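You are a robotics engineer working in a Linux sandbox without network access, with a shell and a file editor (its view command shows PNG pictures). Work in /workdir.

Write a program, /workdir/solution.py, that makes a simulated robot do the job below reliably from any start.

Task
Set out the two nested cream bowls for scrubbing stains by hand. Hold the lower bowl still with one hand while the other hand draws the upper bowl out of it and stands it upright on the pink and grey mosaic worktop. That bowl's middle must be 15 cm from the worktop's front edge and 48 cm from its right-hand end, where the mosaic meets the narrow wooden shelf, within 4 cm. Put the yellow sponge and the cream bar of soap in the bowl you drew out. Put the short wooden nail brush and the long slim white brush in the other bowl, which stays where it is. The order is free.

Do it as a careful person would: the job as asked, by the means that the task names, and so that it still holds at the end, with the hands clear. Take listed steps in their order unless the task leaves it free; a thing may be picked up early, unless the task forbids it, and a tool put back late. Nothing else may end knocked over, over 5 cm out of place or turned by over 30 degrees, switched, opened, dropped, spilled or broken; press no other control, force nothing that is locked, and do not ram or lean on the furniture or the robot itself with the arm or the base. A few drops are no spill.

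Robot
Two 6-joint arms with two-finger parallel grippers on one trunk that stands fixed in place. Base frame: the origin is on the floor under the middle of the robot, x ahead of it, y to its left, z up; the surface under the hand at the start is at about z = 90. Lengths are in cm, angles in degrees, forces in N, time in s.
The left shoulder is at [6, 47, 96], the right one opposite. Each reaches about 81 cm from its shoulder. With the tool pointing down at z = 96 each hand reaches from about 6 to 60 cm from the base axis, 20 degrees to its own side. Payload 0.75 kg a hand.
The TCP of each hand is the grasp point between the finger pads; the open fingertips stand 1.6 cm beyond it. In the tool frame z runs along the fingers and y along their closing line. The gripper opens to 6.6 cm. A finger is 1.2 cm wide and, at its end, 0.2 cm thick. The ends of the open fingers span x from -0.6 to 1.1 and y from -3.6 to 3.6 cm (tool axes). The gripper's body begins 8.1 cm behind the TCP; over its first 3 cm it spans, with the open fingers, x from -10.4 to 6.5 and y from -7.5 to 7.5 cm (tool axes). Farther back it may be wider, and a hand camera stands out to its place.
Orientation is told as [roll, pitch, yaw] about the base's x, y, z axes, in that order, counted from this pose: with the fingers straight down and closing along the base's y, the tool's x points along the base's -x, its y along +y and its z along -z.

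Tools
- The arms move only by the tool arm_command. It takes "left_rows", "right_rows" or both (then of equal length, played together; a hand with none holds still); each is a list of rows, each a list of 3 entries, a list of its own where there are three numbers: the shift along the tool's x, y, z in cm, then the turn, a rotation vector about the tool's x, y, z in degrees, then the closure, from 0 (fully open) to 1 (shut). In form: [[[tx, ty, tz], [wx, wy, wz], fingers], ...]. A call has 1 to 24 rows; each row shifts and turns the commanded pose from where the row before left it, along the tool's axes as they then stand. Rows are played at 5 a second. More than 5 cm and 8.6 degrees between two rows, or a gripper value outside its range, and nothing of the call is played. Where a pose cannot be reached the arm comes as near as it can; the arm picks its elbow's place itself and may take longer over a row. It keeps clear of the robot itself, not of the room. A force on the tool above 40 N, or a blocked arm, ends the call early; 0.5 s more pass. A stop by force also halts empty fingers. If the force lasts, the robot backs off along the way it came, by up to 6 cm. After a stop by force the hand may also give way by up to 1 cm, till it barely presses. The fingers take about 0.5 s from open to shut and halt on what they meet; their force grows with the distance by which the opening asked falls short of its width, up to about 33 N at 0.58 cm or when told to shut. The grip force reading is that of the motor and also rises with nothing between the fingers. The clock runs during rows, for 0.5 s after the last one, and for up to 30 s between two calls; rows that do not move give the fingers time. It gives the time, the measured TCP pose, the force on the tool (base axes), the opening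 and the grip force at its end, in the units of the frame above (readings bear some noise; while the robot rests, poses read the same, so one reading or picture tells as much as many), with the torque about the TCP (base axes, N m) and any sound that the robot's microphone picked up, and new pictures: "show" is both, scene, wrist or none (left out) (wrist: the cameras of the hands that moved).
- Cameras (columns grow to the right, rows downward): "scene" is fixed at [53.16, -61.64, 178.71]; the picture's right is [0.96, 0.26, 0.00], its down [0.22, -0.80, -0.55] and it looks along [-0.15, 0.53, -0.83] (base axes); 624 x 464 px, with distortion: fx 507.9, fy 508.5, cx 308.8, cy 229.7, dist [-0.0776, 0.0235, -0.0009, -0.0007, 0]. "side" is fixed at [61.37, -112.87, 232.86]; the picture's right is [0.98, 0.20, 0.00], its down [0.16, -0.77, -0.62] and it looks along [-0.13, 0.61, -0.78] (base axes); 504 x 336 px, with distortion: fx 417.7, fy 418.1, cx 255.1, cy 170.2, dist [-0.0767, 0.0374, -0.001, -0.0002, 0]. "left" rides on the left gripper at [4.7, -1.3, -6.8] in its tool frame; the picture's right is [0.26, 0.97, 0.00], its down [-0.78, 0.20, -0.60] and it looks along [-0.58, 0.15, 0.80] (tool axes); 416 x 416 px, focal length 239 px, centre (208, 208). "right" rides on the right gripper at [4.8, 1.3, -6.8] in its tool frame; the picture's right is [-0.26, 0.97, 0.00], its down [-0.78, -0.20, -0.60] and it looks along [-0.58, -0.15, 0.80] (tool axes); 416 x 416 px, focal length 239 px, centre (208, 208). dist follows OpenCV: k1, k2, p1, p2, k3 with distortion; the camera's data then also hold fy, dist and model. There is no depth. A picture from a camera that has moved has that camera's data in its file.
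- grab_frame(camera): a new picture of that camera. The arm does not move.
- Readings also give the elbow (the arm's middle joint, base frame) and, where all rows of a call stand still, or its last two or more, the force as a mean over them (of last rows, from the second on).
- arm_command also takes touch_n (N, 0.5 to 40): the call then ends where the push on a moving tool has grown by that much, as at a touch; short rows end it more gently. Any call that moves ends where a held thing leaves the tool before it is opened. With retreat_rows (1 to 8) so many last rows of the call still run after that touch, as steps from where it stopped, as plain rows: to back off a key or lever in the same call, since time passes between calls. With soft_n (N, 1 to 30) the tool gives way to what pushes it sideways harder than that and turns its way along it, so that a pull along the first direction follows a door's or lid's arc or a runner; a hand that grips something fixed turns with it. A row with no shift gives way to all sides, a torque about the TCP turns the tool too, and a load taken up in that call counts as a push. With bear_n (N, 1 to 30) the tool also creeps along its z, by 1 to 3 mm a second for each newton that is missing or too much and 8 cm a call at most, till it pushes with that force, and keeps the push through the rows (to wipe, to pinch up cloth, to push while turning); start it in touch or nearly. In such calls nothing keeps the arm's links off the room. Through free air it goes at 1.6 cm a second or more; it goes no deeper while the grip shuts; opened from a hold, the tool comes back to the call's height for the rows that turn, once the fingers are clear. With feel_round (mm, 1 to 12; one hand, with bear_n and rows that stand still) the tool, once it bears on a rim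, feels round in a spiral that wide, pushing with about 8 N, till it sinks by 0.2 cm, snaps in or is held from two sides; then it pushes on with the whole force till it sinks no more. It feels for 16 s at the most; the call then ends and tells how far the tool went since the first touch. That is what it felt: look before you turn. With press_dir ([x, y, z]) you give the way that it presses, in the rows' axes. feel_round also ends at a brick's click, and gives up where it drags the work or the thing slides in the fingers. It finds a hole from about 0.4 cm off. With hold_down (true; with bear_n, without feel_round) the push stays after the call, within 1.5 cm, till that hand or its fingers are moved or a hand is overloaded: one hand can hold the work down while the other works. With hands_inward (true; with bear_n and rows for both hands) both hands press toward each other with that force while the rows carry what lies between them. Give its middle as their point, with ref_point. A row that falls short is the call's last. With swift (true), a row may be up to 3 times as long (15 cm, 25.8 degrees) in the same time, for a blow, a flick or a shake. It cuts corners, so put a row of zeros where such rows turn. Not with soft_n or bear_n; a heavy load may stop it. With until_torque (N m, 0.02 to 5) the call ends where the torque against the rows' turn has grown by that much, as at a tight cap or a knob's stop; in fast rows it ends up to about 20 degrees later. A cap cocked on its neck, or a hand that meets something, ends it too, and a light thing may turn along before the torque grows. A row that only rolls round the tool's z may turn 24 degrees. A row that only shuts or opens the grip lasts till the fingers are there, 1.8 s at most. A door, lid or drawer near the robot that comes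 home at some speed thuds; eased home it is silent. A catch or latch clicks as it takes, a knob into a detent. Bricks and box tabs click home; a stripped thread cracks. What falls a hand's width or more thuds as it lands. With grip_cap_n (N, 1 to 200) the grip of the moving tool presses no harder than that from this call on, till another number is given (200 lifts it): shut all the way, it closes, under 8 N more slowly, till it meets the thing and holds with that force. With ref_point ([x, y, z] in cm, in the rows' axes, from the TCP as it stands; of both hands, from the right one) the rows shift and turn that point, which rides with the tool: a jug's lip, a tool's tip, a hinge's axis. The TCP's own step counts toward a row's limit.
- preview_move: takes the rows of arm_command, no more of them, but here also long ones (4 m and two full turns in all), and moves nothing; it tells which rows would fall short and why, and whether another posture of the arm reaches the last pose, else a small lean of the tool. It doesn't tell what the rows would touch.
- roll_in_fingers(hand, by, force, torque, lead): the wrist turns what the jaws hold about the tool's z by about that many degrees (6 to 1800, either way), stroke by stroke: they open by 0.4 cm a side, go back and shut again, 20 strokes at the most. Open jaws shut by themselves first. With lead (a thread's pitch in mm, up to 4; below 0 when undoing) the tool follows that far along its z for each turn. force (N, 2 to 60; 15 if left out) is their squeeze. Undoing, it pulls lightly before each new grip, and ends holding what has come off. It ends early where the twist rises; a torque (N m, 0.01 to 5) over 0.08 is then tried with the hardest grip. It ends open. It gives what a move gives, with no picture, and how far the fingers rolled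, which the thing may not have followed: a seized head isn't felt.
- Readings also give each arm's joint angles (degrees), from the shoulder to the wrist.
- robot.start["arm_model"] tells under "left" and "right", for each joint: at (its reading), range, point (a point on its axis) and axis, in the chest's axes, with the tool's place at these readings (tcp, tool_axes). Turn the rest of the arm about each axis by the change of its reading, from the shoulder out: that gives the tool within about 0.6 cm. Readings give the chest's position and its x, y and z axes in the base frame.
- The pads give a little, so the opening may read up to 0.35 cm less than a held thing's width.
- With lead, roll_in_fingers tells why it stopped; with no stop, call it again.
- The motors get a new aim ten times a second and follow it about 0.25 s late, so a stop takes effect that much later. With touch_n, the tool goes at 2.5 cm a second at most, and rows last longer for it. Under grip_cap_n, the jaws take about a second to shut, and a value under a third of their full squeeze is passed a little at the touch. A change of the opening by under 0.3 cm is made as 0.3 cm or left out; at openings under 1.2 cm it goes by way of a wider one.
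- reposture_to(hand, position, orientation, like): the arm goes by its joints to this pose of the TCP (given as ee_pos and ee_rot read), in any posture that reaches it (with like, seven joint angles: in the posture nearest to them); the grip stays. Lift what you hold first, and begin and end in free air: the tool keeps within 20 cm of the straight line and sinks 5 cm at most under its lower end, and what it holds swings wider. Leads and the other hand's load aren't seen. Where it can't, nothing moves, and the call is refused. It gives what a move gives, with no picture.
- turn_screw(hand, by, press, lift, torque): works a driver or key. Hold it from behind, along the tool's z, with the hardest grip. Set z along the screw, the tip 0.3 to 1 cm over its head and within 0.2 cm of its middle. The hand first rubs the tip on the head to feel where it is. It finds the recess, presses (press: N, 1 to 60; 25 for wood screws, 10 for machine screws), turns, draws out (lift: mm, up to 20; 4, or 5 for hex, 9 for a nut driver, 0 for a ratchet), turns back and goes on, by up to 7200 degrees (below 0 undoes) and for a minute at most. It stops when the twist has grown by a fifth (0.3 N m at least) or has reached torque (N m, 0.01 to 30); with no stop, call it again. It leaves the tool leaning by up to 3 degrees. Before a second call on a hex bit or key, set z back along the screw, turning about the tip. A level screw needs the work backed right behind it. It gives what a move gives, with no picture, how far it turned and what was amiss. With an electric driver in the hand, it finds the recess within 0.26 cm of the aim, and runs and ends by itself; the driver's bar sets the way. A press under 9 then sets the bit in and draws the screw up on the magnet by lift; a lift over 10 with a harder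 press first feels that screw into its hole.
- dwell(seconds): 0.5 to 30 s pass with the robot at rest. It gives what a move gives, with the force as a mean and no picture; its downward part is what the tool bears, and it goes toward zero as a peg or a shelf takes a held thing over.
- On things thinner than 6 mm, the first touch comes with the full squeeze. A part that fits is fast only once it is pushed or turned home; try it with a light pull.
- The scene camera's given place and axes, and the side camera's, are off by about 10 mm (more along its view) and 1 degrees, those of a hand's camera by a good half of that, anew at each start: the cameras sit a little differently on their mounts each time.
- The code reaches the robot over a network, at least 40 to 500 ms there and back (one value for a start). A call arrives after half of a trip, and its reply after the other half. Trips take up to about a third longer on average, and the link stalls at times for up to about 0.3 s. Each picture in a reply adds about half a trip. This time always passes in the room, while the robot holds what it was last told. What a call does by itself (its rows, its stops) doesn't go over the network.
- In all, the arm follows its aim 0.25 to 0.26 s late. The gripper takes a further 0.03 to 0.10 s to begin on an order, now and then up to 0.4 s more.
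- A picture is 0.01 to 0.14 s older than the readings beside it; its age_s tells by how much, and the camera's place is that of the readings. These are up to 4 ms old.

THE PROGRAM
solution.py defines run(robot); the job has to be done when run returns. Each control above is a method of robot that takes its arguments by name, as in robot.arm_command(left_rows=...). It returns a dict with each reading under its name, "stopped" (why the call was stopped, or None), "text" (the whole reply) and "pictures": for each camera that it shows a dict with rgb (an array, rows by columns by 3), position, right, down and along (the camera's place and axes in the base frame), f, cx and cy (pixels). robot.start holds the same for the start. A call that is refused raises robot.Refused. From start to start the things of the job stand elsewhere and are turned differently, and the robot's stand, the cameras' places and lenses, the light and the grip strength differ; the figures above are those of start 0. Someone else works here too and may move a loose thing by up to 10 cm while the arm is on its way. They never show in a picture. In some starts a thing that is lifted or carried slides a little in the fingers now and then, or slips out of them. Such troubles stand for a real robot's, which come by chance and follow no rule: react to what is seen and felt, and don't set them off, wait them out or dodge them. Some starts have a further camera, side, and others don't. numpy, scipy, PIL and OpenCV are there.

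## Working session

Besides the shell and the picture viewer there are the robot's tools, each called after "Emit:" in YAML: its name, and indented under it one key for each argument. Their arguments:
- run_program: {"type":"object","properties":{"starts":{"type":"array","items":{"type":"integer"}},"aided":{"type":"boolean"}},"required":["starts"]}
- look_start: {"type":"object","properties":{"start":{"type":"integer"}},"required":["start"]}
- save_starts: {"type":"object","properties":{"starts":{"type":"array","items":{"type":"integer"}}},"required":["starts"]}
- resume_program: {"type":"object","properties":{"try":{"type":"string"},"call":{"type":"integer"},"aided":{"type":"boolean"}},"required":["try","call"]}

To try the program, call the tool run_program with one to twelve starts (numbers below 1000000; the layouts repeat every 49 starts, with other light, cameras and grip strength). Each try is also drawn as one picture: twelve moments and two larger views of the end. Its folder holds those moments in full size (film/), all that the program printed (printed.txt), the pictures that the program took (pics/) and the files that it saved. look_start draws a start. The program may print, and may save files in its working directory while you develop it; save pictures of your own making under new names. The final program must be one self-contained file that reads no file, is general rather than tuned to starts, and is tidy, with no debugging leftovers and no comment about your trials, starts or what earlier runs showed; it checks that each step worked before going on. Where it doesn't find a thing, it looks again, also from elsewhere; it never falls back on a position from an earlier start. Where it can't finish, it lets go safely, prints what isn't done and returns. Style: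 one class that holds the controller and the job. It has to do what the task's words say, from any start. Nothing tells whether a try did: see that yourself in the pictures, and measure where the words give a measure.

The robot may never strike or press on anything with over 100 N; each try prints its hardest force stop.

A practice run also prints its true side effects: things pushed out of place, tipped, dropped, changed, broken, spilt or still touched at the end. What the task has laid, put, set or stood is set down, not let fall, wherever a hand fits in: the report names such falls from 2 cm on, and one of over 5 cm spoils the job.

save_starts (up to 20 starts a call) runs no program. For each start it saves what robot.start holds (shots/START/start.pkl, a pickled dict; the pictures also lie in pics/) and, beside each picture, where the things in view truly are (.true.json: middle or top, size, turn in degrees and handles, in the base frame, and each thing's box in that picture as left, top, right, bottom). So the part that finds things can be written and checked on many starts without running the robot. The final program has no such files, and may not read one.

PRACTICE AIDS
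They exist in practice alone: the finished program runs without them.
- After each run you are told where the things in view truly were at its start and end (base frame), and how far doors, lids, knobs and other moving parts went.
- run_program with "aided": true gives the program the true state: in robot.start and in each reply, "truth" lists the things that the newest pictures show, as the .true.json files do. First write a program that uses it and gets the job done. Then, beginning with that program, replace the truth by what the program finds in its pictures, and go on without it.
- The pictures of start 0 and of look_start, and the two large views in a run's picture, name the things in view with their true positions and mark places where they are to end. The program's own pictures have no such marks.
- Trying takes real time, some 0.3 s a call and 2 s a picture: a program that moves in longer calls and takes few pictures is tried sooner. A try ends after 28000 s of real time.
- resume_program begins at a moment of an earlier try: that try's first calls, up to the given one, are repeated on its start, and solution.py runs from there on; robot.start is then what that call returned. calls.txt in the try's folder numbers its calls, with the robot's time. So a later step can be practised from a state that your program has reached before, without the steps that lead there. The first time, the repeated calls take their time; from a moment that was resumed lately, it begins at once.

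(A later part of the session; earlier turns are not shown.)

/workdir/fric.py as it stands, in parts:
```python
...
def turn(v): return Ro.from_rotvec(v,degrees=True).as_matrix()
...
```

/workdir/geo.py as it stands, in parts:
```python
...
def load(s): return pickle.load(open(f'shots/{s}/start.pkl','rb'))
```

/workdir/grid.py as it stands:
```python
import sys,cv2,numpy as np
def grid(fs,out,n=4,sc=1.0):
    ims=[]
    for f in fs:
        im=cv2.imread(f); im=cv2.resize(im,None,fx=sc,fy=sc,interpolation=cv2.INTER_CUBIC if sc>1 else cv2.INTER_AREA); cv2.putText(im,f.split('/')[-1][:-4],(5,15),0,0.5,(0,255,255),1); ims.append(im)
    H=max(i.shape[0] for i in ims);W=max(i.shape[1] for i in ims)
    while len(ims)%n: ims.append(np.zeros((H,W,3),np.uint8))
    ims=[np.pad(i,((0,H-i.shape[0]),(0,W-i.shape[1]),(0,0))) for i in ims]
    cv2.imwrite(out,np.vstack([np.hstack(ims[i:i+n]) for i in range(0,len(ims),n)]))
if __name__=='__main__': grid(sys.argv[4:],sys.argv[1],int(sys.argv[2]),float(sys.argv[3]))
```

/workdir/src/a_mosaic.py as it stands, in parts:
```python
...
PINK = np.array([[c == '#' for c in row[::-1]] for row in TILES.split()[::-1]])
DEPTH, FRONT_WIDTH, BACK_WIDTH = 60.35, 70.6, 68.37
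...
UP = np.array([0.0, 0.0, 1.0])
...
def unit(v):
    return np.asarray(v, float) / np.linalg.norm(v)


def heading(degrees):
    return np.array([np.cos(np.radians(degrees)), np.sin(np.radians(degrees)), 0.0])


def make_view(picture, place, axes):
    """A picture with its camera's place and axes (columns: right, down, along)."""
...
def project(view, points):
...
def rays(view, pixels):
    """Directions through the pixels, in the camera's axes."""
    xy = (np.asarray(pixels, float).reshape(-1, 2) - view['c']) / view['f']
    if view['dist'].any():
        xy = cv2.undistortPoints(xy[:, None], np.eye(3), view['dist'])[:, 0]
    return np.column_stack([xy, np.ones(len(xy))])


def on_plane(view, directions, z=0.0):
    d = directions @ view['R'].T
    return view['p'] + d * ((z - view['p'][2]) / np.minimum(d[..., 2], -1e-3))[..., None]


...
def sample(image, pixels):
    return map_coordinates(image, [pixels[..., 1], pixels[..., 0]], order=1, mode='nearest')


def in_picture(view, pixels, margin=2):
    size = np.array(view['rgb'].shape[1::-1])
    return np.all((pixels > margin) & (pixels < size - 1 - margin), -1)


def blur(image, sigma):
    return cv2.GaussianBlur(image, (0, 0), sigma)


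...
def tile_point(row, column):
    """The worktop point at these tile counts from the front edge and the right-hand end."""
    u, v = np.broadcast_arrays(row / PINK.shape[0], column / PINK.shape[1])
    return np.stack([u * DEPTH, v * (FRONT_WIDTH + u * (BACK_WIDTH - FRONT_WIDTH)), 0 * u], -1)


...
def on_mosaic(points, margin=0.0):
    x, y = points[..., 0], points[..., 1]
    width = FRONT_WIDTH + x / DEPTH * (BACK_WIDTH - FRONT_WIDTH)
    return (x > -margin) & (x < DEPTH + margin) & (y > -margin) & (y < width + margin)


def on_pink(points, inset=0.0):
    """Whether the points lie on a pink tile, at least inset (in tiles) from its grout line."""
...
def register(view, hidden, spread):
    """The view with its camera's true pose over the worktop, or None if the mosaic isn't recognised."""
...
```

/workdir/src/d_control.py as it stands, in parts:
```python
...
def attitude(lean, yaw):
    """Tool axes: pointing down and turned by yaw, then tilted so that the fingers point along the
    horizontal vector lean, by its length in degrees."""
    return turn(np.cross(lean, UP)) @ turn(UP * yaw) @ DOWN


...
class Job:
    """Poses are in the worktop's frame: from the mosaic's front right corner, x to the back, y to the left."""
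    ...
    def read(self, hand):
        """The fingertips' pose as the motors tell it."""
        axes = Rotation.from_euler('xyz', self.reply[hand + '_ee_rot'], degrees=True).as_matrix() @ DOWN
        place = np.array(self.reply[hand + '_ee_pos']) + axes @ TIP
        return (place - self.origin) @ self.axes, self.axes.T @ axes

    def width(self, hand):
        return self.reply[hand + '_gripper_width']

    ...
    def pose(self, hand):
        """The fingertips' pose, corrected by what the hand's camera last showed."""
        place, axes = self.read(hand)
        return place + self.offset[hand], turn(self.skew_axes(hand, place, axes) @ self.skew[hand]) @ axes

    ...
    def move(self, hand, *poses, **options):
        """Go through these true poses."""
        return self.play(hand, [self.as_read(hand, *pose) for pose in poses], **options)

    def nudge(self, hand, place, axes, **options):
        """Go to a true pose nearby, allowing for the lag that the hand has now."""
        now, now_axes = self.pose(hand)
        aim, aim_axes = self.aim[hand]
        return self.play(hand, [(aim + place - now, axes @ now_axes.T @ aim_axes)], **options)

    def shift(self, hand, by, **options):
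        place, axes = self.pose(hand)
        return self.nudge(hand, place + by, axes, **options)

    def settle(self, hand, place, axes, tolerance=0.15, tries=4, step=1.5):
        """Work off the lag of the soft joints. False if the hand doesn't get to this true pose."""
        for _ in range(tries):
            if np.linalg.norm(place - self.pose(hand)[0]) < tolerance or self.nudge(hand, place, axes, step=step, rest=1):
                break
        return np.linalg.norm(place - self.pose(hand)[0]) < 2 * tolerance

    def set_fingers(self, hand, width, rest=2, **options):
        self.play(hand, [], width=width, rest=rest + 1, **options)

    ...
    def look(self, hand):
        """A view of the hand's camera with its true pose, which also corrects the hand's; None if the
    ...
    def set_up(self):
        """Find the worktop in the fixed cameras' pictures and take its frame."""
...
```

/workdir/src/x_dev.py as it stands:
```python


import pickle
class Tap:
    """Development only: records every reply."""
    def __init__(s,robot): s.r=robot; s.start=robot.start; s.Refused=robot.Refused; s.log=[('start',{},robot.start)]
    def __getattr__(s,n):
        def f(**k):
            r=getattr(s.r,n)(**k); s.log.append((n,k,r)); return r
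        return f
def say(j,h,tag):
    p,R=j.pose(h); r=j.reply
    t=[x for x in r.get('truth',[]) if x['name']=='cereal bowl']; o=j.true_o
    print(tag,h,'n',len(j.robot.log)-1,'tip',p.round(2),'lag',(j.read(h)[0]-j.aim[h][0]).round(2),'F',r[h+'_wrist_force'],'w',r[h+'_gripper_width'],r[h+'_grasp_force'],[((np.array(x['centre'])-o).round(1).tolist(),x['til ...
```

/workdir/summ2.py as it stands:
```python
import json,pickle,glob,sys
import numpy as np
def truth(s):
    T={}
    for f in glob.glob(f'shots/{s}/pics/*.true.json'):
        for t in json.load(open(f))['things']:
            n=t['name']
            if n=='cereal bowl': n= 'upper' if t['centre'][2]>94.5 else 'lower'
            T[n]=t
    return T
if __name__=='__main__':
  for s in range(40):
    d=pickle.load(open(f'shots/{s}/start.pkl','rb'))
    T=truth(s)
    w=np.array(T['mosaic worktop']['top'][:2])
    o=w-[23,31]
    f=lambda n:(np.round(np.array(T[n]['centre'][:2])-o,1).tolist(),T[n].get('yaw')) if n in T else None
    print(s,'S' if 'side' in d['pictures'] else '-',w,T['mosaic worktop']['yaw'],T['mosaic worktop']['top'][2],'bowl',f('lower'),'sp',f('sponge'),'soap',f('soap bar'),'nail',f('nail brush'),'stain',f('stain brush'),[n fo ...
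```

```bash
cd /workdir && grep -v '^---' runs/010_start0/printed.txt | sed 's/right n/n/;s/left n/n/'
```

```text
11 near: r 9.72 z 11.04 t -0.19 tilt 42.5 B [14.7 29. ] up 0.00 [0, 0] lag [-0.18  0.03 -0.06] off [-0.38 -0.09  0.03] w 1.46 0.1 
15 8.4 8.4: r 8.36 z 8.47 t 0.04 tilt 41.8 B [14.7 29. ] up 0.00 [0, 0] lag [-0.04 -0.14 -0.29] off [-0.4  -0.12  0.06] w 1.46 0.2 
20 7.7 7.4: r 7.66 z 7.32 t -0.12 tilt 41.9 B [14.7 29. ] up 0.00 [0, 0] lag [-0.07 -0.18 -0.23] off [-0.41 -0.1   0.05] w 1.46 0.0 
25 6.8 7.15: r 6.75 z 7.08 t -0.04 tilt 42.0 B [14.7 29. ] up 0.41 [0, 0] lag [ 0.08 -0.04 -0.08] off [-0.41 -0.1   0.05] w 1.46 0.1 
29 6.8 7.15: r 6.81 z 7.18 t -0.02 tilt 41.9 B [14.7 29. ] up 0.41 [0, 0] lag [-0.09 -0.05 -0.22] off [-0.38 -0.11  0.07] w 1.46 0.0 
31 down: r 6.79 z 7.06 t 0.04 tilt 42.2 B [14.7 29. ] up 0.41 [0, 0] lag [-0.03 -0.17 -0.09] off [-0.4  -0.1   0.07] w 1.46 0.1 
33 down: r 6.75 z 7.05 t 0.06 tilt 42.4 B [14.7 29. ] up 0.41 [0, 0] lag [-0.02 -0.25  0.14] off [-0.41 -0.1   0.07] w 1.47 0.6 
35 down: r 6.70 z 7.05 t 0.06 tilt 42.5 B [14.7 29. ] up 0.41 [0, 0] lag [-0.04 -0.32  0.41] off [-0.4  -0.11  0.05] w 1.47 0.8 
37 down: r 6.68 z 7.05 t 0.14 tilt 42.7 B [14.7 29.1] up 0.33 [0, 0] lag [ 0.05 -0.33  0.63] off [-0.42 -0.1   0.06] w 1.48 1.5 
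39 shut: r 6.77 z 7.03 t 0.09 tilt 43.6 B [14.8 29.2] up 0.31 [0, 0] lag [ 0.12 -0.09  0.81] off [-0.42 -0.1   0.08] w 0.86 17.1 
41 shut: r 6.75 z 7.03 t 0.09 tilt 43.6 B [14.8 29.2] up 0.31 [0, 0] lag [ 0.13 -0.08  0.82] off [-0.43 -0.09  0.07] w 0.86 16.6 
0
over n 48 tip [10.85 36.4   9.61] lag [ 0.08  0.07 -1.04] F [0.5, -1.5, -2.8] w 3.0 0.1 [([14.8, 29.2, 3.4], 0), ([14.9, 29.5, 5.9], 0)] 
down [11.5  35.39  7.  ] n 53 tip [11.49 35.3   7.19] lag [ 0.22  0.1  -1.07] F [-11.4, 17.9, -6.7] w 3.0 0.1 [([14.8, 29.3, 3.4], 0), ([14.9, 29.5, 5.9], 0)] 
shut n 55 tip [11.56 35.4   7.13] lag [ 0.26  0.2  -1.11] F [-1.2, 2.8, 2.8] w 0.94 33.1 [([14.9, 29.3, 3.4], 0), ([15.1, 29.5, 5.9], 0)] 
lift n 57 tip [11.51 35.41  7.65] lag [ 0.24  0.24 -1.64] F [-8.0, 11.8, -13.7] w 0.96 33.5 [([14.9, 29.4, 3.4], 0), ([15.1, 29.6, 6.1], 2)] 
   right 0.72 11.8
lift n 59 tip [11.41 35.36  8.9 ] lag [ 0.1   0.19 -1.98] F [-4.2, 5.5, -15.7] w 0.36 33.0 [([14.9, 29.6, 3.4], 0), ([14.9, 29.9, 6.6], 5)] 
   right 0.61 8.0
lift n 61 tip [11.41 35.21 11.24] lag [ 0.05  0.1  -1.76] F [-8.4, 13.3, -13.1] w 0.3 33.4 [([15.1, 30.3, 3.4], 0), ([15.1, 29.6, 9.5], 6)] 
   right 0.0 19.0
lift n 63 tip [11.37 35.24 14.31] lag [ 0.03  0.09 -1.56] F [-14.5, 23.3, -15.7] w 0.3 32.9 [([15.1, 30.3, 3.4], 0), ([15.1, 29.6, 12.5], 6)] 
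   right 0.0 18.6
carried n 66 tip [11.59 53.83 14.76] lag [ 0.06 -0.07 -1.03] F [14.0, -11.9, 3.0] w 0.3 32.9 [([15.1, 30.3, 3.4], 0), ([15.4, 48.1, 13.0], 6)] 
low n 68 tip [11.51 54.1   9.07] lag [ 0.03  0.22 -0.74] F [0.9, -0.8, 4.9] w 0.3 32.6 [([15.1, 30.3, 3.4], 0), ([15.3, 48.5, 7.3], 6)] 
lower n 70 tip [11.35 54.06  8.38] lag [-0.17  0.18 -0.69] F [1.8, -0.7, 5.4] w 0.3 32.3 [([15.1, 30.3, 3.4], 0), ([15.1, 48.4, 6.7], 6)] 
lower n 72 tip [11.31 54.08  7.7 ] lag [-0.2   0.22 -0.68] F [1.2, -1.4, 4.4] w 0.3 32.8 [([15.1, 30.3, 3.4], 0), ([15.1, 48.4, 6.0], 6)] 
lower n 74 tip [11.33 54.04  6.99] lag [-0.21  0.17 -0.7 ] F [2.2, -1.7, 5.3] w 0.3 32.9 [([15.1, 30.3, 3.4], 0), ([15.1, 48.4, 5.3], 6)] 
lower n 76 tip [11.29 54.08  6.22] lag [-0.21  0.2  -0.73] F [1.2, -0.7, 4.8] w 0.3 33.0 [([15.1, 30.3, 3.4], 0), ([15.0, 48.4, 4.5], 6)] 
lower n 78 tip [11.31 54.07  5.56] lag [-0.21  0.18 -0.78] F [1.4, -1.8, 5.1] w 0.3 33.0 [([15.1, 30.3, 3.4], 0), ([15.0, 48.4, 3.8], 6)] 
lower n 80 tip [11.42 54.04  5.37] lag [-0.07  0.11 -0.31] F [0.5, 0.3, 11.0] w 0.3 33.0 [([15.1, 30.3, 3.4], 0), ([15.2, 48.2, 3.8], 6)] 
open n 82 tip [11.4  54.03  4.99] lag [-0.1   0.15 -0.63] F [-1.5, 1.1, 4.9] w 2.5 0.0 [([15.1, 30.3, 3.4], 0), ([15.6, 48.3, 3.4], 0)] 
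end n 88 tip [12.92 19.06  9.4 ] lag [-0.05  0.11 -0.21] F [12.2, 7.9, -2.2] w 1.79 0.1 [([15.1, 30.3, 3.4], 0), ([15.6, 48.3, 3.4], 0)] 
```

```bash
cd /workdir && cat > src/x_exp6.py <<'E'
def bowls(j):
    t=sorted([x for x in j.reply.get('truth',[]) if x['name']=='cereal bowl'],key=lambda x:x['centre'][2])
    return [np.array(x['centre'])-j.true_o for x in t]
def run(robot):
    j=Job(Tap(robot)); T=robot.start['truth']; w=[t for t in T if t['name']=='mosaic worktop'][0]['top']; j.true_o=np.array([w[0]-26,w[1]-34,90])
    B=bowls(j)[0]; B[2]=0
    j.set_up()
    h='right'
    j.move('left',(np.array([8,58,20.]),attitude(np.zeros(3),-30)))
    j.move(h,(np.array([10,10,20.]),attitude(np.zeros(3),20))); j.look(h)
    j.move(h,(np.array([6,10,14.]),attitude(np.zeros(3),10))); j.look(h)
    W=2.0
    j.set_fingers(h,W,rest=0)
    for az,tilt,rs in((-100,42,(6.9,7.0,7.15,7.35)),(-125,34,(6.9,7.0,7.15)),(-150,42,(6.9,7.0))):
        out=heading(az); R=attitude(-out*tilt,az+90); sg=np.sign(R[:,1]@-out)
        def at(r,z): return B+out*r+UP*z-R[:,1]*j.width(h)/2*sg
        def tell(tag):
            j.look(h); b=bowls(j); B[:2]=b[0][:2]
            p,Rr=j.pose(h); f=p+Rr[:,1]*j.width(h)/2*sg-B; r=j.reply
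            print(len(j.robot.log)-1,'%s: r %.2f z %.2f'%(tag,f@out,f[2]),'B',B[:2].round(1),'up %.2f'%((b[-1]-b[0])@-out),[x['tilt'] for x in r['truth'] if x['name']=='cereal bowl'],'lag',(j.read(h)[0]-j.aim[h][0]).round(2),'w',r[h+'_gripper_width'],r[h+'_grasp_force'],r['stopped'] or '')
        j.move(h,(at(10,10),R)); tell('near az %s tilt %s'%(az,tilt))
        j.settle(h,at(8.2,7.8),R); j.look(h)
        j.settle(h,at(7.5,7.45),R,.08); j.settle(h,at(6.8,7.4),R,.08,step=.3); tell('push')
        for r in rs:
            j.settle(h,at(r,7.5),R,.05); j.look(h); j.settle(h,at(r,7.25),R,.05); tell(' over %s'%r)
            for k in range(6):
                z0=j.pose(h)[0][2]; l0=(j.read(h)[0]-j.aim[h][0])[2]
                j.nudge(h,at(r-max(0,k-1)*.1,7.0-k*.2),R,rest=1)
                if k and j.pose(h)[0][2]>z0-.04 and (j.read(h)[0]-j.aim[h][0])[2]>l0+.25: break
            tell('   end k=%d'%k)
            j.shift(h,UP*1.0+out*.2,step=.3)
        j.shift(h,UP*2+out*2)
    pickle.dump(j.robot.log,open('log.pkl','wb'))
    print('-'*1500)
E
cat src/a_mosaic.py src/b_fingers.py src/d_control.py src/x_dev.py src/x_exp6.py > solution.py
```

```text
(no output)
```

Emit:
run_program:
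  starts: [0]
  aided: true

```text
start 0: the program ran to its end; ended at 192 s after 176 calls; force stops 0; side effects: none; picture: runs/011_start0/film.png
truly, at the start (base frame, cm): cereal bowl middle [37.7, -6.0, 93.4], turned -90.0 degrees; cereal bowl middle [37.7, -6.0, 95.9], turned -108.0 degrees; mosaic worktop top [49.0, -1.0, 90.0], turned -90.0 degrees; nail brush middle [38.6, -30.1, 91.7], turned 24.0 degrees; stain brush middle [47.8, -24.6, 91.3], turned 177.0 degrees; sponge middle [51.0, 11.5, 91.4]; soap bar middle [34.7, 30.9, 91.0], turned 67.0 degrees; tap spout middle [70.5, 54.1, 114.8], turned to 0.0 degrees (shut 0.0, open 40.0)
truly, at the end (base frame, cm): cereal bowl middle [38.3, -4.8, 93.4], turned -94.0 degrees; cereal bowl middle [38.6, -4.4, 95.9], turned -113.0 degrees; mosaic worktop top [49.0, -1.0, 90.0], turned -90.0 degrees; nail brush middle [38.6, -30.1, 91.7], turned 24.0 degrees; stain brush middle [47.8, -24.6, 91.3], turned 177.0 degrees; sponge middle [51.0, 11.5, 91.4]; soap bar middle [34.7, 30.9, 91.0], turned 67.0 degrees
truly, parts that move: tap spout turns from 0 (shut) to 40 (open) degrees: 0 at the start, 0 to 0 on the way, 0 at the end
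 up 0.44 [0, 0] lag [ 0.23 -0.21  0.84] w 2.02 0.0 
115  over 7.0: r 7.04 z 7.20 B [15.  29.8] up 0.44 [0, 0] lag [-0.11 -0.12 -0.27] w 2.02 0.1 
119    end k=2: r 7.04 z 7.03 B [15.1 30. ] up 0.44 [0, 0] lag [-0.06 -0.16  0.46] w 2.0 0.0 
130  over 7.15: r 7.16 z 7.21 B [15.2 30. ] up 0.39 [0, 0] lag [-0.19 -0.03 -0.06] w 2.02 0.1 
134    end k=2: r 7.16 z 6.97 B [15.2 30.1] up 0.44 [0, 0] lag [-0.13 -0.23  0.4 ] w 2.0 0.0 
138 near az -150 tilt 42: r 9.68 z 10.09 B [15.2 30.1] up 0.37 [0, 0] lag [0.1  0.06 0.03] w 2.02 0.0 
148 push: r 6.88 z 7.38 B [15.2 30.1] up 0.37 [0, 0] lag [-0.06 -0.22 -0.04] w 1.99 0.1 
158  over 6.9: r 6.99 z 7.44 B [15.3 30.2] up 0.32 [0, 0] lag [-0.06 -0.05 -0.05] w 2.02 0.0 
162    end k=2: r 6.75 z 7.02 B [15.3 30.2] up 0.37 [0, 0] lag [-0.03  0.13  0.67] w 2.04 0.8 
170  over 7.0: r 7.05 z 7.04 B [15.3 30.2] up 0.32 [0, 0] lag [-0.01 -0.02 -0.28] w 2.02 0.1 
174    end k=2: r 6.94 z 7.03 B [15.3 30.2] up 0.46 [0, 0] lag [-0.18  0.12  0.4 ] w 2.03 0.7 
---------------------------------------------------------------------------------------------------------------------------------------------------------------------------------------------------------------------------------------------------------------------------------------------------------------------------------------------------------------------------------------------------------------------------------------------------------------------------------------------------------------------------------------------------------------------------------------------------------------------------------------------------------------------------------------------------------------------------------------------------------------------------------------------------------------------------------------------------------------------------------------------------------------------------------------------------------------------------------------------------------------------------------------------------------------------------------------------------------------------------------------------------------------------------------------------------------------------------------------------------------------------------------------------------------------------------------------------------------------------------------------------------------------------------------------------------------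---------------------------------------------------------------------------------------------------
```

```bash
cd /workdir && grep -v '^---' runs/011_start0/printed.txt
```

```text
8 near az -100 tilt 42: r 9.84 z 10.26 B [14.7 29. ] up 0.00 [0, 0] lag [-0.19 -0.14  0.13] w 2.02 0.0 
18 push: r 6.81 z 7.37 B [14.7 29. ] up 0.31 [0, 0] lag [-0.09 -0.11 -0.21] w 2.0 0.1 
28  over 6.9: r 6.90 z 7.30 B [14.7 29. ] up 0.41 [0, 0] lag [ 0.01 -0.01 -0.04] w 2.02 0.1 
31    end k=1: r 6.86 z 7.05 B [14.7 29. ] up 0.41 [0, 0] lag [-0.23  0.02  0.29] w 2.03 0.7 
42  over 7.0: r 6.93 z 7.21 B [14.7 29. ] up 0.41 [0, 0] lag [-0.08  0.02 -0.41] w 2.02 0.1 
46    end k=2: r 6.93 z 7.04 B [14.7 29. ] up 0.41 [0, 0] lag [ 0.03 -0.03  0.45] w 2.07 1.5 
57  over 7.15: r 7.22 z 7.24 B [14.7 29. ] up 0.41 [0, 0] lag [-0.17  0.   -0.09] w 2.02 0.1 
61    end k=2: r 7.14 z 6.94 B [14.8 29.1] up 0.41 [0, 0] lag [ 0.08 -0.08  0.38] w 2.04 0.9 
72  over 7.35: r 7.41 z 7.12 B [14.8 29.2] up 0.31 [0, 0] lag [-0.14 -0.   -0.32] w 2.02 0.1 
77    end k=3: r 7.27 z 6.75 B [14.8 29.2] up 0.31 [0, 0] lag [ 0.02 -0.22  0.52] w 2.04 0.8 
81 near az -125 tilt 34: r 10.13 z 9.55 B [14.8 29.2] up 0.39 [0, 0] lag [ 0.15 -0.09 -0.24] w 2.02 0.1 
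90 push: r 7.18 z 7.29 B [15.  29.5] up 0.39 [0, 0] lag [-0.06 -0.09 -0.12] w 2.02 0.0 
100  over 6.9: r 6.98 z 7.32 B [15.  29.7] up 0.30 [0, 0] lag [-0.02 -0.15 -0.18] w 2.02 0.0 
104    end k=2: r 6.87 z 7.05 B [15.  29.8] up 0.44 [0, 0] lag [ 0.23 -0.21  0.84] w 2.02 0.0 
115  over 7.0: r 7.04 z 7.20 B [15.  29.8] up 0.44 [0, 0] lag [-0.11 -0.12 -0.27] w 2.02 0.1 
119    end k=2: r 7.04 z 7.03 B [15.1 30. ] up 0.44 [0, 0] lag [-0.06 -0.16  0.46] w 2.0 0.0 
130  over 7.15: r 7.16 z 7.21 B [15.2 30. ] up 0.39 [0, 0] lag [-0.19 -0.03 -0.06] w 2.02 0.1 
134    end k=2: r 7.16 z 6.97 B [15.2 30.1] up 0.44 [0, 0] lag [-0.13 -0.23  0.4 ] w 2.0 0.0 
138 near az -150 tilt 42: r 9.68 z 10.09 B [15.2 30.1] up 0.37 [0, 0] lag [0.1  0.06 0.03] w 2.02 0.0 
148 push: r 6.88 z 7.38 B [15.2 30.1] up 0.37 [0, 0] lag [-0.06 -0.22 -0.04] w 1.99 0.1 
158  over 6.9: r 6.99 z 7.44 B [15.3 30.2] up 0.32 [0, 0] lag [-0.06 -0.05 -0.05] w 2.02 0.0 
162    end k=2: r 6.75 z 7.02 B [15.3 30.2] up 0.37 [0, 0] lag [-0.03  0.13  0.67] w 2.04 0.8 
170  over 7.0: r 7.05 z 7.04 B [15.3 30.2] up 0.32 [0, 0] lag [-0.01 -0.02 -0.28] w 2.02 0.1 
174    end k=2: r 6.94 z 7.03 B [15.3 30.2] up 0.46 [0, 0] lag [-0.18  0.12  0.4 ] w 2.03 0.7 
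```

```bash
cd /workdir && ls runs/010_start0/pics/*.png | tail -14 | tr '\n' ' '; python grid.py v/r10.png 4 0.95 $(ls runs/010_start0/pics/*.png | tail -12)
```

```text
runs/010_start0/pics/100_left.png runs/010_start0/pics/104_right.png runs/010_start0/pics/108_right.png runs/010_start0/pics/110_right.png runs/010_start0/pics/113_right.png runs/010_start0/pics/118_right.png runs/010_start0/pics/120_right.png runs/010_start0/pics/123_right.png runs/010_start0/pics/126_left.png runs/010_start0/pics/129_left.png runs/010_start0/pics/131_left.png runs/010_start0/pics/136_left.png runs/010_start0/pics/138_left.png runs/010_start0/pics/141_left.png 
```

View /workdir/v/r10.png

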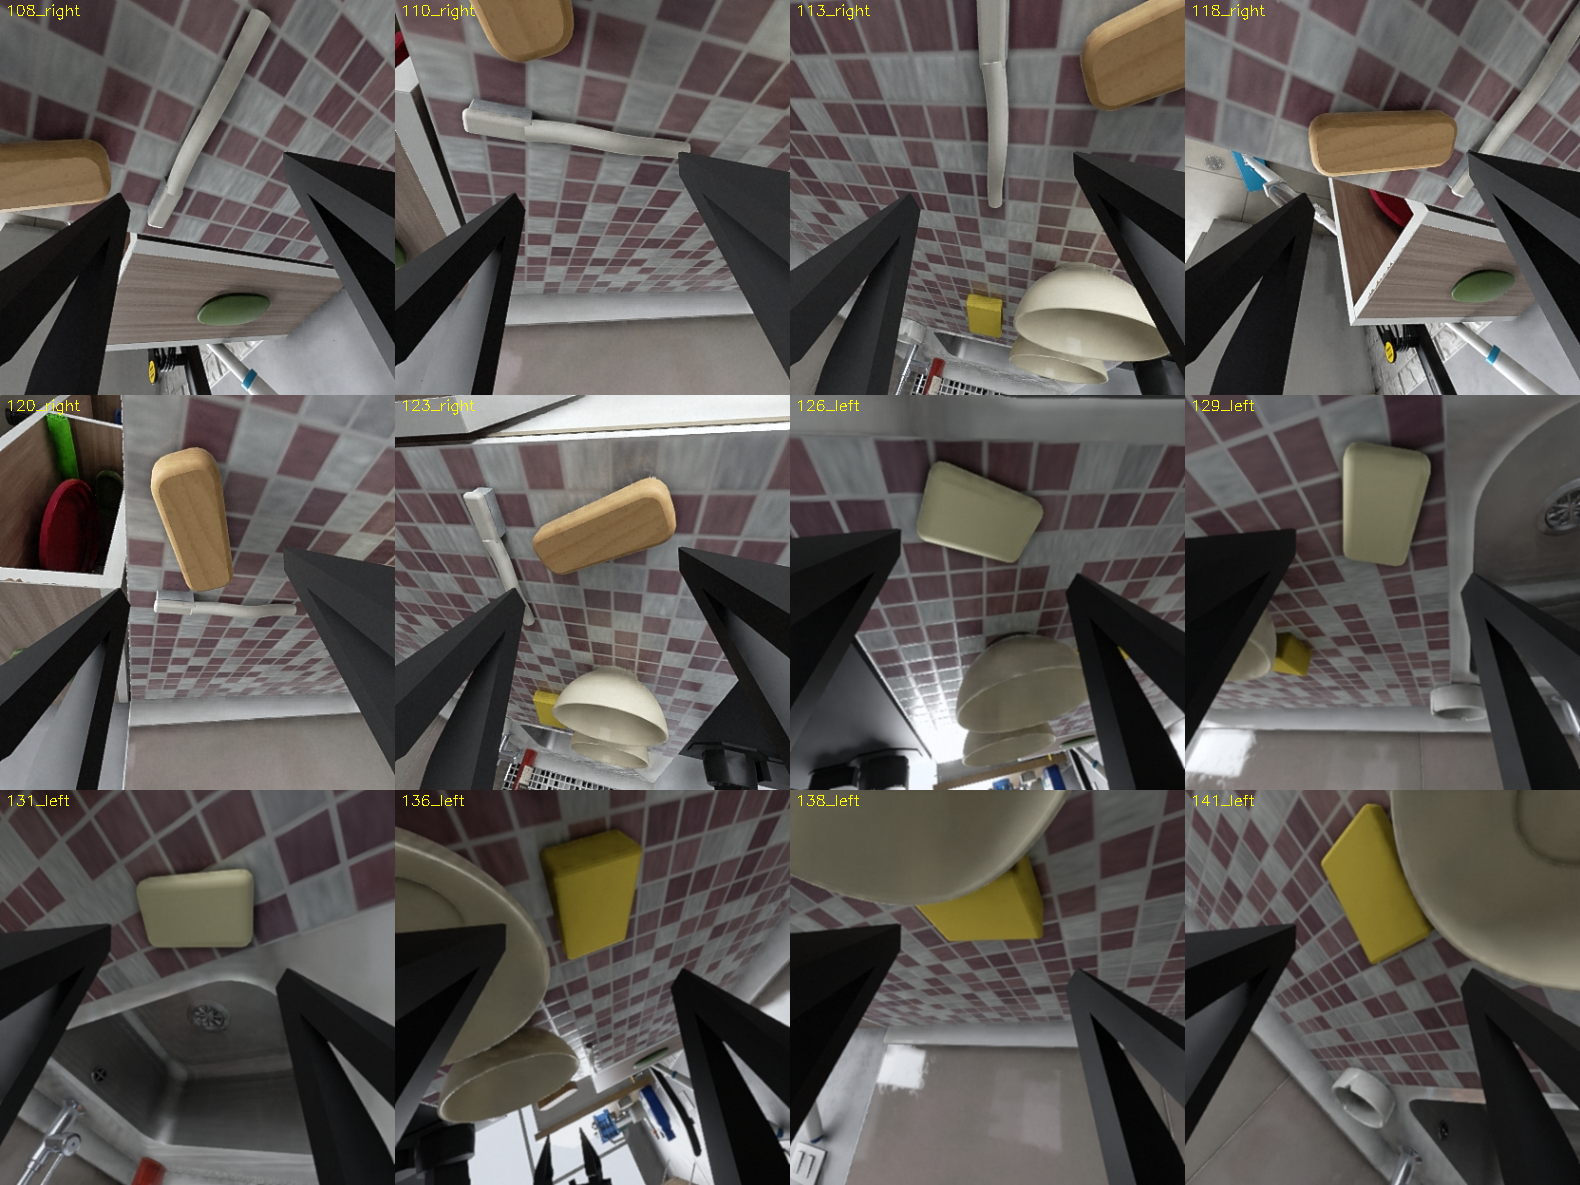

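```bash
cd /workdir && cat > replay.py <<'E'
import pickle,sys,io,contextlib,os,numpy as np
class Fake:
    class Refused(Exception): pass
    def __init__(s,L): s.L=L; s.i=0; s.start=L[0][2]
    def __getattr__(s,n):
        def f(**k):
            s.i+=1; assert s.L[s.i][0]==n,(s.i,n,s.L[s.i][0]); return s.L[s.i][2]
        return f
def views(run):
    L=pickle.load(open(f'runs/{run}/log.pkl','rb')); G={}; exec(open(f'runs/{run}/solution.py').read(),G)
    F=Fake(L); out=[]; old=G['Job'].look
    w=[t for t in L[0][2]['truth'] if t['name']=='mosaic worktop'][0]['top']; o=np.array([w[0]-26,w[1]-34,90])
    def look(s,h,*a,**k):
        v=old(s,h,*a,**k)
        if v is not None: out.append(dict(view={k:v[k] for k in v if k!='log'},truth=L[F.i][2].get('truth',[]),o=o,n=F.i,hand=h,run=run))
        else: print('none',F.i,h,file=sys.stderr)
        return v
    G['Job'].look=look; d=os.getcwd(); os.chdir('/tmp')
    with contextlib.redirect_stdout(io.StringIO()): G['run'](F)
    os.chdir(d); return out
if __name__=='__main__':
    os.makedirs('data',exist_ok=True)
    for r in sys.argv[1:]: V=views(r); print(r,len(V)); pickle.dump(V,open(f'data/{r}.pkl','wb'))
E
cat > mkshots.py <<'E'
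import pickle,json
exec(open('src/a_mosaic.py').read()+open('src/b_fingers.py').read())
from summ2 import truth
out=[]
for s in range(40):
    d=pickle.load(open(f'shots/{s}/start.pkl','rb')); T=truth(s); w=T['mosaic worktop']['top']; o=np.array([w[0]-26,w[1]-34,90])
    for n in('scene','side'):
        pic=d['pictures'][n]; v=make_view(pic,np.array(pic['position'])-o,np.column_stack([pic['right'],pic['down'],pic['along']]))
        v['hidden']=np.zeros(v['rgb'].shape[:2],bool); v=register(v,v['hidden'],3)
        if v is None: print('none',s,n); continue
        v['rgb']=v['rgb'].astype(np.uint8); del v['log']
        out.append(dict(view=v,truth=json.load(open(f'shots/{s}/pics/000_{n}.true.json'))['things'],o=o,n=s,hand=n,run='shots'))
pickle.dump(out,open('data/shots.pkl','wb'))
E
python replay.py 010_start0 008_start0 011_start0; python mkshots.py
```

```text
010_start0 46
008_start0 48
011_start0 38
none 9 sidenone 54 left
```

```bash
cd /workdir && cat > dl.py <<'E'
import pickle,glob
for f in('a_mosaic','b_fingers'): exec(open(f'src/{f}.py').read())
def data(*names):
    D=[]
    for n in names:
        for f in sorted(glob.glob(f'data/{n}.pkl')): D+=pickle.load(open(f,'rb'))
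    for d in D: v=d['view']; v['rgb']=v['rgb'].astype(np.float32); v['log']=np.log(v['rgb']+6)
    return D
def tr(d,name):
    L=[t for t in d['truth'] if t['name']==name]
    return [(np.array(t['centre'])-d['o'],t.get('yaw',0),t) for t in L]
E
cat > shape1.py <<'E'
from dl import *
D=data('010_start0'); S=data('shots')
def rect(v,c,yaw,plane,ext,k=22):
    a,b=heading(yaw),heading(yaw+90)
    u=np.arange(-9,9,1/k); w=np.arange(ext[0],ext[1],1/k)[::-1]
    P=c*[1,1,0]+u[None,:,None]*a+(w[:,None,None]*UP if plane is None else w[:,None,None]*b+UP*plane)
    px=project(v,P).astype(np.float32); im=cv2.remap(v['rgb'],px[...,0],px[...,1],cv2.INTER_CUBIC).clip(0,255).astype(np.uint8)[:,:,::-1].copy()
    for x in range(-8,9,2): cv2.line(im,(int((x+9)*k),0),(int((x+9)*k),6),(0,255,255),1)
    for z in range(int(ext[0])+1,int(ext[1])+1):
        y=int((ext[1]-z)*k); cv2.line(im,(0,y),(10,y),(0,255,255) if z else (0,0,255),1)
        for x in range(-8,9,2): cv2.circle(im,(int((x+9)*k),y),1,(0,255,255) if z else (0,0,255),-1)
    d=unit(c-v['p']); cv2.putText(im,'%.2f %.2f %.2f'%(d@a,d@b,d[2]),(20,16),0,.45,(255,255,0),1)
    return im
ims=[]
for d in D[-13:-6]+D[3:4]:
    for c,y,t in tr(d,'stain brush'): ims.append(rect(d['view'],c,y+90,None,(-1.5,4.5)))
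for d in S:
    if d['hand']=='scene':
        for c,y,t in tr(d,'stain brush'):
            if abs(unit(c-d['view']['p'])@heading(y))>.42: ims.append(rect(d['view'],c,y+90,None,(-1.5,4.5)))
ims=ims[:12]
for d in D[-12:-6]:
    for c,y,t in tr(d,'stain brush'): ims.append(rect(d['view'],c,y+90,1.8,(-3,3)))
for d in D[-12:-6]:
    for c,y,t in tr(d,'nail brush'): ims.append(rect(d['view'],c,y,3.0,(-3,3)))
while len(ims)%4: ims.append(ims[0]*0)
cv2.imwrite('v/sh.png',np.vstack([np.hstack(ims[i:i+4]) for i in range(0,len(ims),4)]))
E
python shape1.py
```

```text
(no output)
```

View /workdir/v/sh.png

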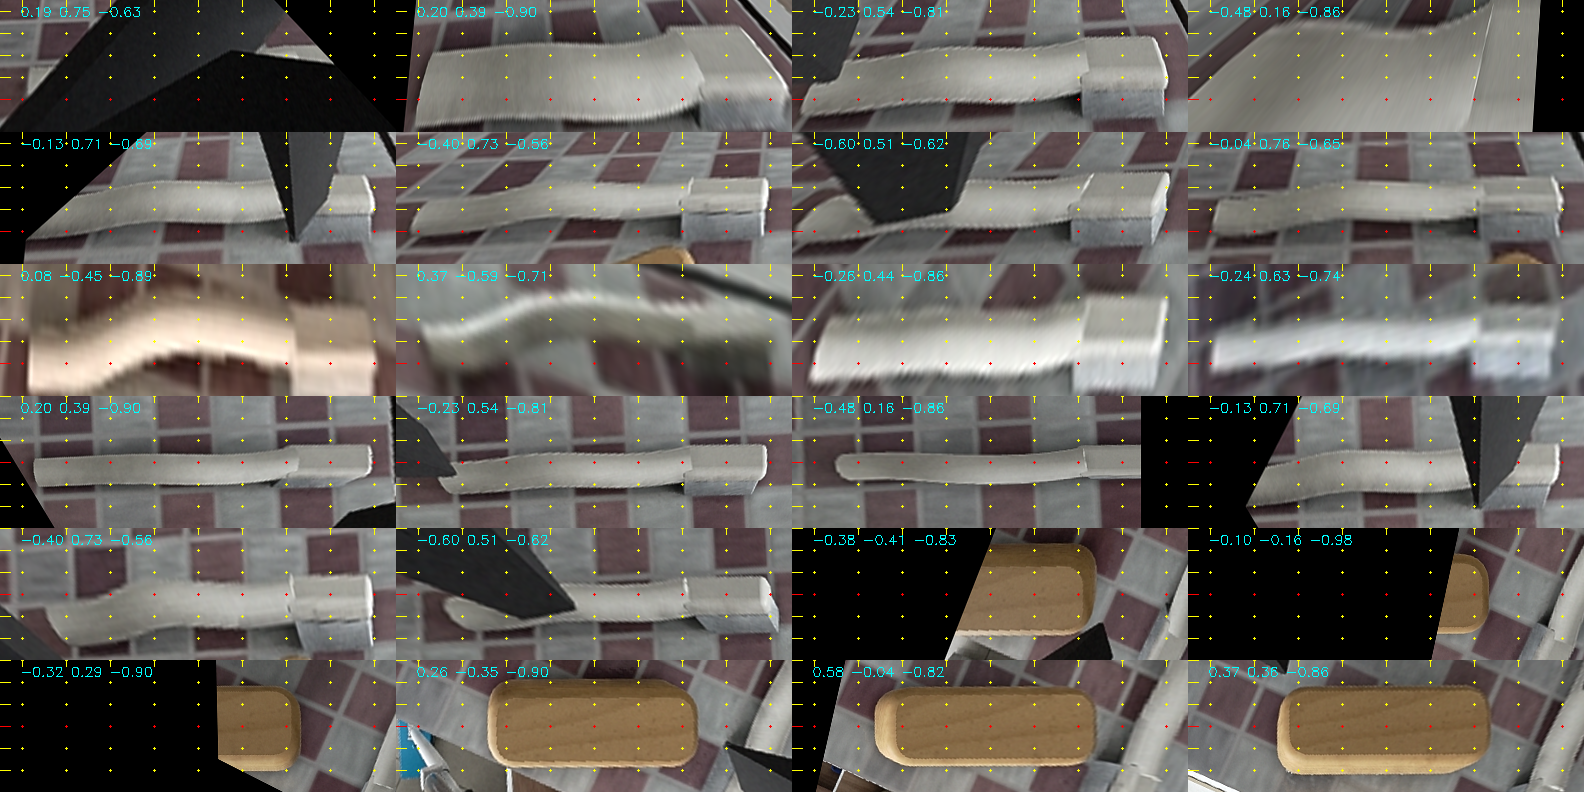

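```bash
cd /workdir && cat > src/c1_colour.py <<'E'


# ---------------------------------------------------------------- colours

def chroma(log):
    """Yellowness, redness and brightness of logarithmic colours."""
    red, green, blue = np.moveaxis(log, -1, 0)
    return np.stack([(red + green) / 2 - blue, red - green, green], -1)


def add_colours(view):
    """Give a registered view its colours relative to the grey tiles nearby, and what the bare worktop would show."""
    height, width = view['hidden'].shape
    row, column = (np.mgrid[:2 * PINK.shape[0], :2 * PINK.shape[1]].reshape(2, -1) + 0.5) / 2
    points = tile_point(row, column)
    pixels = project(view, points)
    keep = in_picture(view, pixels) & (sample(view['hidden'].astype(np.float32), pixels) == 0)
    keep &= (view['p'][2] / np.linalg.norm(points - view['p'], axis=1) > 0.25) & ((points - view['p']) @ view['R'][:, 2] > 1)
    points, pixels, pink = points[keep], pixels[keep], on_pink(points[keep])
    colour = chroma(blur(view['log'], 0.7))
    tiles = blur(colour, 1)[pixels[:, 1].round().astype(int), pixels[:, 0].round().astype(int)]
    plain = (tiles[:, 0] < np.percentile(tiles[:, 0], 25) + 0.15) & (tiles[:, 2] > np.percentile(tiles[:, 2], 85) - 1.3)
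    to_pink = np.median(tiles[plain & pink], 0) - np.median(tiles[plain & ~pink], 0)
    grey = tiles - pink[:, None] * to_pink
    usual = np.median(grey[plain], 0)
    trust = plain / (1 + np.sum(((grey - usual) / [0.06, 0.06, 0.5]) ** 2, 1)) ** 2
    ground = on_plane(view, rays(view, np.mgrid[:height, :width].reshape(2, -1).T[:, ::-1])).reshape(height, width, 3)
    coarse = np.clip(ground[4::8, 4::8, None, :2], 0, [DEPTH, FRONT_WIDTH])
    weight = trust * np.exp(-np.sum((coarse - points[:, :2]) ** 2, -1) / 50)
    field = (weight @ grey + 0.5 * usual) / (weight.sum(-1, keepdims=True) + 0.5)
    view['colour'] = colour - cv2.resize(field.astype(np.float32), (width, height))
    view['bare'] = blur(on_pink(ground, 0.07).astype(np.float32), 1.0)[..., None] * to_pink
    view['ground'], view['to_pink'] = ground, to_pink
    return view
E
sed -i "s/for f in('a_mosaic','b_fingers')/for f in('a_mosaic','b_fingers','c1_colour')/" dl.py
cat > stat1.py <<'E'
from dl import *
import time,collections
np.set_printoptions(precision=2,suppress=True,linewidth=200)
D=data('shots','010_start0'); A=collections.defaultdict(list); t=time.time()
PT={'stain brush':(90,[(x,y,z) for x,y,z in[(-6,-.2,.9),(-3,-.3,1.7),(0,-.3,1.7),(2,-.2,1.5),(6,0,1.5)]]),'nail brush':(0,[(-3,0,2.6),(0,0,2.6),(3,0,2.6)]),'soap bar':(90,[(-2,0,1),(2,0,1),(0,1,1),(0,-1,1)]),'sponge':(90,[(-2,0,1.4),(2,0,1.4)]),'cereal bowl':(0,[(5*np.cos(a),5*np.sin(a),0) for a in range(6)])}
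for d in D:
    v=add_colours(d['view']); A['pink',d['run']].append(v['to_pink'])
    for n,(dy,P) in PT.items():
        for c,y,t_ in tr(d,n):
            W=np.array(P)@turn(UP*(y+dy)).T+c*[1,1,n=='cereal bowl']; px=project(v,W)
            for p in px[in_picture(v,px)].round().astype(int):
                if not v['hidden'][p[1],p[0]] and v['colour'][p[1],p[0],2]>-.9: A[n,d['run']].append(v['colour'][p[1],p[0]])
    m=on_mosaic(v['ground'],-1)&~v['hidden']&(v['colour'][...,2]>-.9)
    A['res',d['run']]+=list((v['colour']-v['bare'])[m][::97])
print((time.time()-t)/len(D))
for k in sorted(A): a=np.array(A[k]); print(k,len(a),*np.percentile(a,[2,10,50,90,98],axis=0).T)
E
python stat1.py
```

```text
0.17392524528503417
('cereal bowl', '010_start0') 233 [-0.07  0.    0.14  0.24  0.26] [-0.02  0.    0.04  0.07  0.08] [-0.62 -0.43 -0.18  0.29  0.49]
('cereal bowl', 'shots') 943 [0.05 0.08 0.21 0.27 0.3 ] [0.   0.02 0.05 0.08 0.09] [-0.48 -0.36 -0.23  0.49  0.59]
('nail brush', '010_start0') 24 [0.2  0.25 0.47 0.5  0.54] [0.06 0.11 0.22 0.24 0.25] [-0.66 -0.24 -0.13 -0.1  -0.07]
('nail brush', 'shots') 234 [0.28 0.38 0.48 0.53 0.56] [0.16 0.19 0.22 0.24 0.25] [-0.21 -0.18 -0.12 -0.05  0.04]
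('pink', '010_start0') 46 [-0.05 -0.    0.04  0.06  0.08] [0.01 0.02 0.17 0.22 0.23] [-0.53 -0.5  -0.42 -0.22 -0.18]
('pink', 'shots') 79 [0.03 0.04 0.04 0.06 0.07] [0.1  0.12 0.16 0.19 0.21] [-0.53 -0.49 -0.42 -0.35 -0.33]
('res', '010_start0') 41769 [-0.11 -0.06  0.01  0.22  0.47] [-0.14 -0.05  0.01  0.11  0.2 ] [-0.56 -0.32 -0.04  0.22  0.46]
('res', 'shots') 37358 [-0.03 -0.01  0.01  0.11  0.47] [-0.08 -0.02  0.01  0.07  0.14] [-0.4  -0.21 -0.02  0.12  0.52]
('soap bar', '010_start0') 36 [0.02 0.07 0.24 0.26 0.26] [-0.02 -0.    0.03  0.05  0.05] [0.05 0.06 0.18 0.22 0.25]
('soap bar', 'shots') 307 [0.2  0.22 0.24 0.26 0.27] [0.01 0.02 0.04 0.06 0.06] [0.01 0.06 0.14 0.22 0.27]
('sponge', '010_start0') 57 [-0.01 -0.    0.16  1.04  1.08] [-0.    0.    0.06  0.12  0.13] [-0.3  -0.14 -0.02  0.23  0.25]
('sponge', 'shots') 158 [0.87 0.9  0.98 1.07 1.22] [0.1  0.11 0.12 0.14 0.15] [-0.15  0.07  0.17  0.21  0.25]
('stain brush', '010_start0') 48 [-0.01  0.02  0.04  0.19  0.22] [-0.   -0.    0.01  0.05  0.06] [-0.18 -0.12  0.17  0.37  0.53]
('stain brush', 'shots') 384 [-0.    0.02  0.04  0.07  0.1 ] [-0.01  0.    0.02  0.03  0.06] [-0.28 -0.13  0.19  0.45  0.56]
```

```bash
cd /workdir && cat > feat1.py <<'E'
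from dl import *
D=data('010_start0'); S=data('shots'); rows=[]
print([(i,d['n'],add_colours(d['view'])['to_pink'].round(2).tolist(),d['view']['quality']) for i,d in enumerate(D) if add_colours(d['view'])['to_pink'][1]<.13])
for d in [D[3],D[8],D[16],D[22],D[35],S[3],S[20],S[41]]:
    v=add_colours(d['view']); c=v['colour']
    g=lambda a,lo,hi:np.repeat(((a-lo)/(hi-lo)*255).clip(0,255).astype(np.uint8)[...,None],3,2)
    ims=[v['rgb'].astype(np.uint8)[:,:,::-1],g(c[...,0]-.3*c[...,1],-.1,.35),g((c-v['bare'])[...,2]-1.5*(c-v['bare'])[...,1],-.5,.8)]
    if d['run']=='shots':
        m=project(v,np.array([20,33,0])); S_=int(v['f'][0]*85/np.linalg.norm(v['p']-[20,33,0])); ims=[cv2.getRectSubPix(i,(S_,S_),tuple(m)) for i in ims]
    rows.append(np.vstack([cv2.resize(i,(330,330)) for i in ims]))
cv2.imwrite('v/ft.png',cv2.resize(np.vstack([np.hstack(rows[:4]),np.hstack(rows[4:])]),None,fx=.8,fy=.8,interpolation=cv2.INTER_AREA))
E
python feat1.py
```

```text
[(4, 11, [0.05000000074505806, 0.12999999523162842, -0.4099999964237213], (0.88, 454)), (5, 15, [0.009999999776482582, 0.019999999552965164, -0.28999999165534973], (0.88, 287)), (6, 20, [0.0, 0.019999999552965164, -0.25999999046325684], (0.88, 229)), (7, 25, [-0.0, 0.019999999552965164, -0.2199999988079071], (0.88, 210)), (8, 29, [-0.0, 0.019999999552965164, -0.2199999988079071], (0.88, 212)), (9, 31, [0.009999999776482582, 0.019999999552965164, -0.23999999463558197], (0.88, 213)), (10, 33, [0.0, 0.019999999552965164, -0.23000000417232513], (0.88, 211)), (11, 35, [-0.0, 0.019999999552965164, -0.2199999988079071], (0.88, 218)), (12, 37, [0.009999999776482582, 0.019999999552965164, -0.23000000417232513], (0.87, 221)), (13, 39, [-0.0, 0.009999999776482582, -0.18000000715255737], (0.88, 164)), (14, 41, [-0.0, 0.009999999776482582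, -0.20000000298023224], (0.88, 162)), (19, 57, [0.03999999910593033, 0.12999999523162842, -0.27000001072883606], (0.74, 107)), (23, 66, [-0.07999999821186066, 0.009999999776482582, -0.14000000059604645], (0.86, 128))]
```

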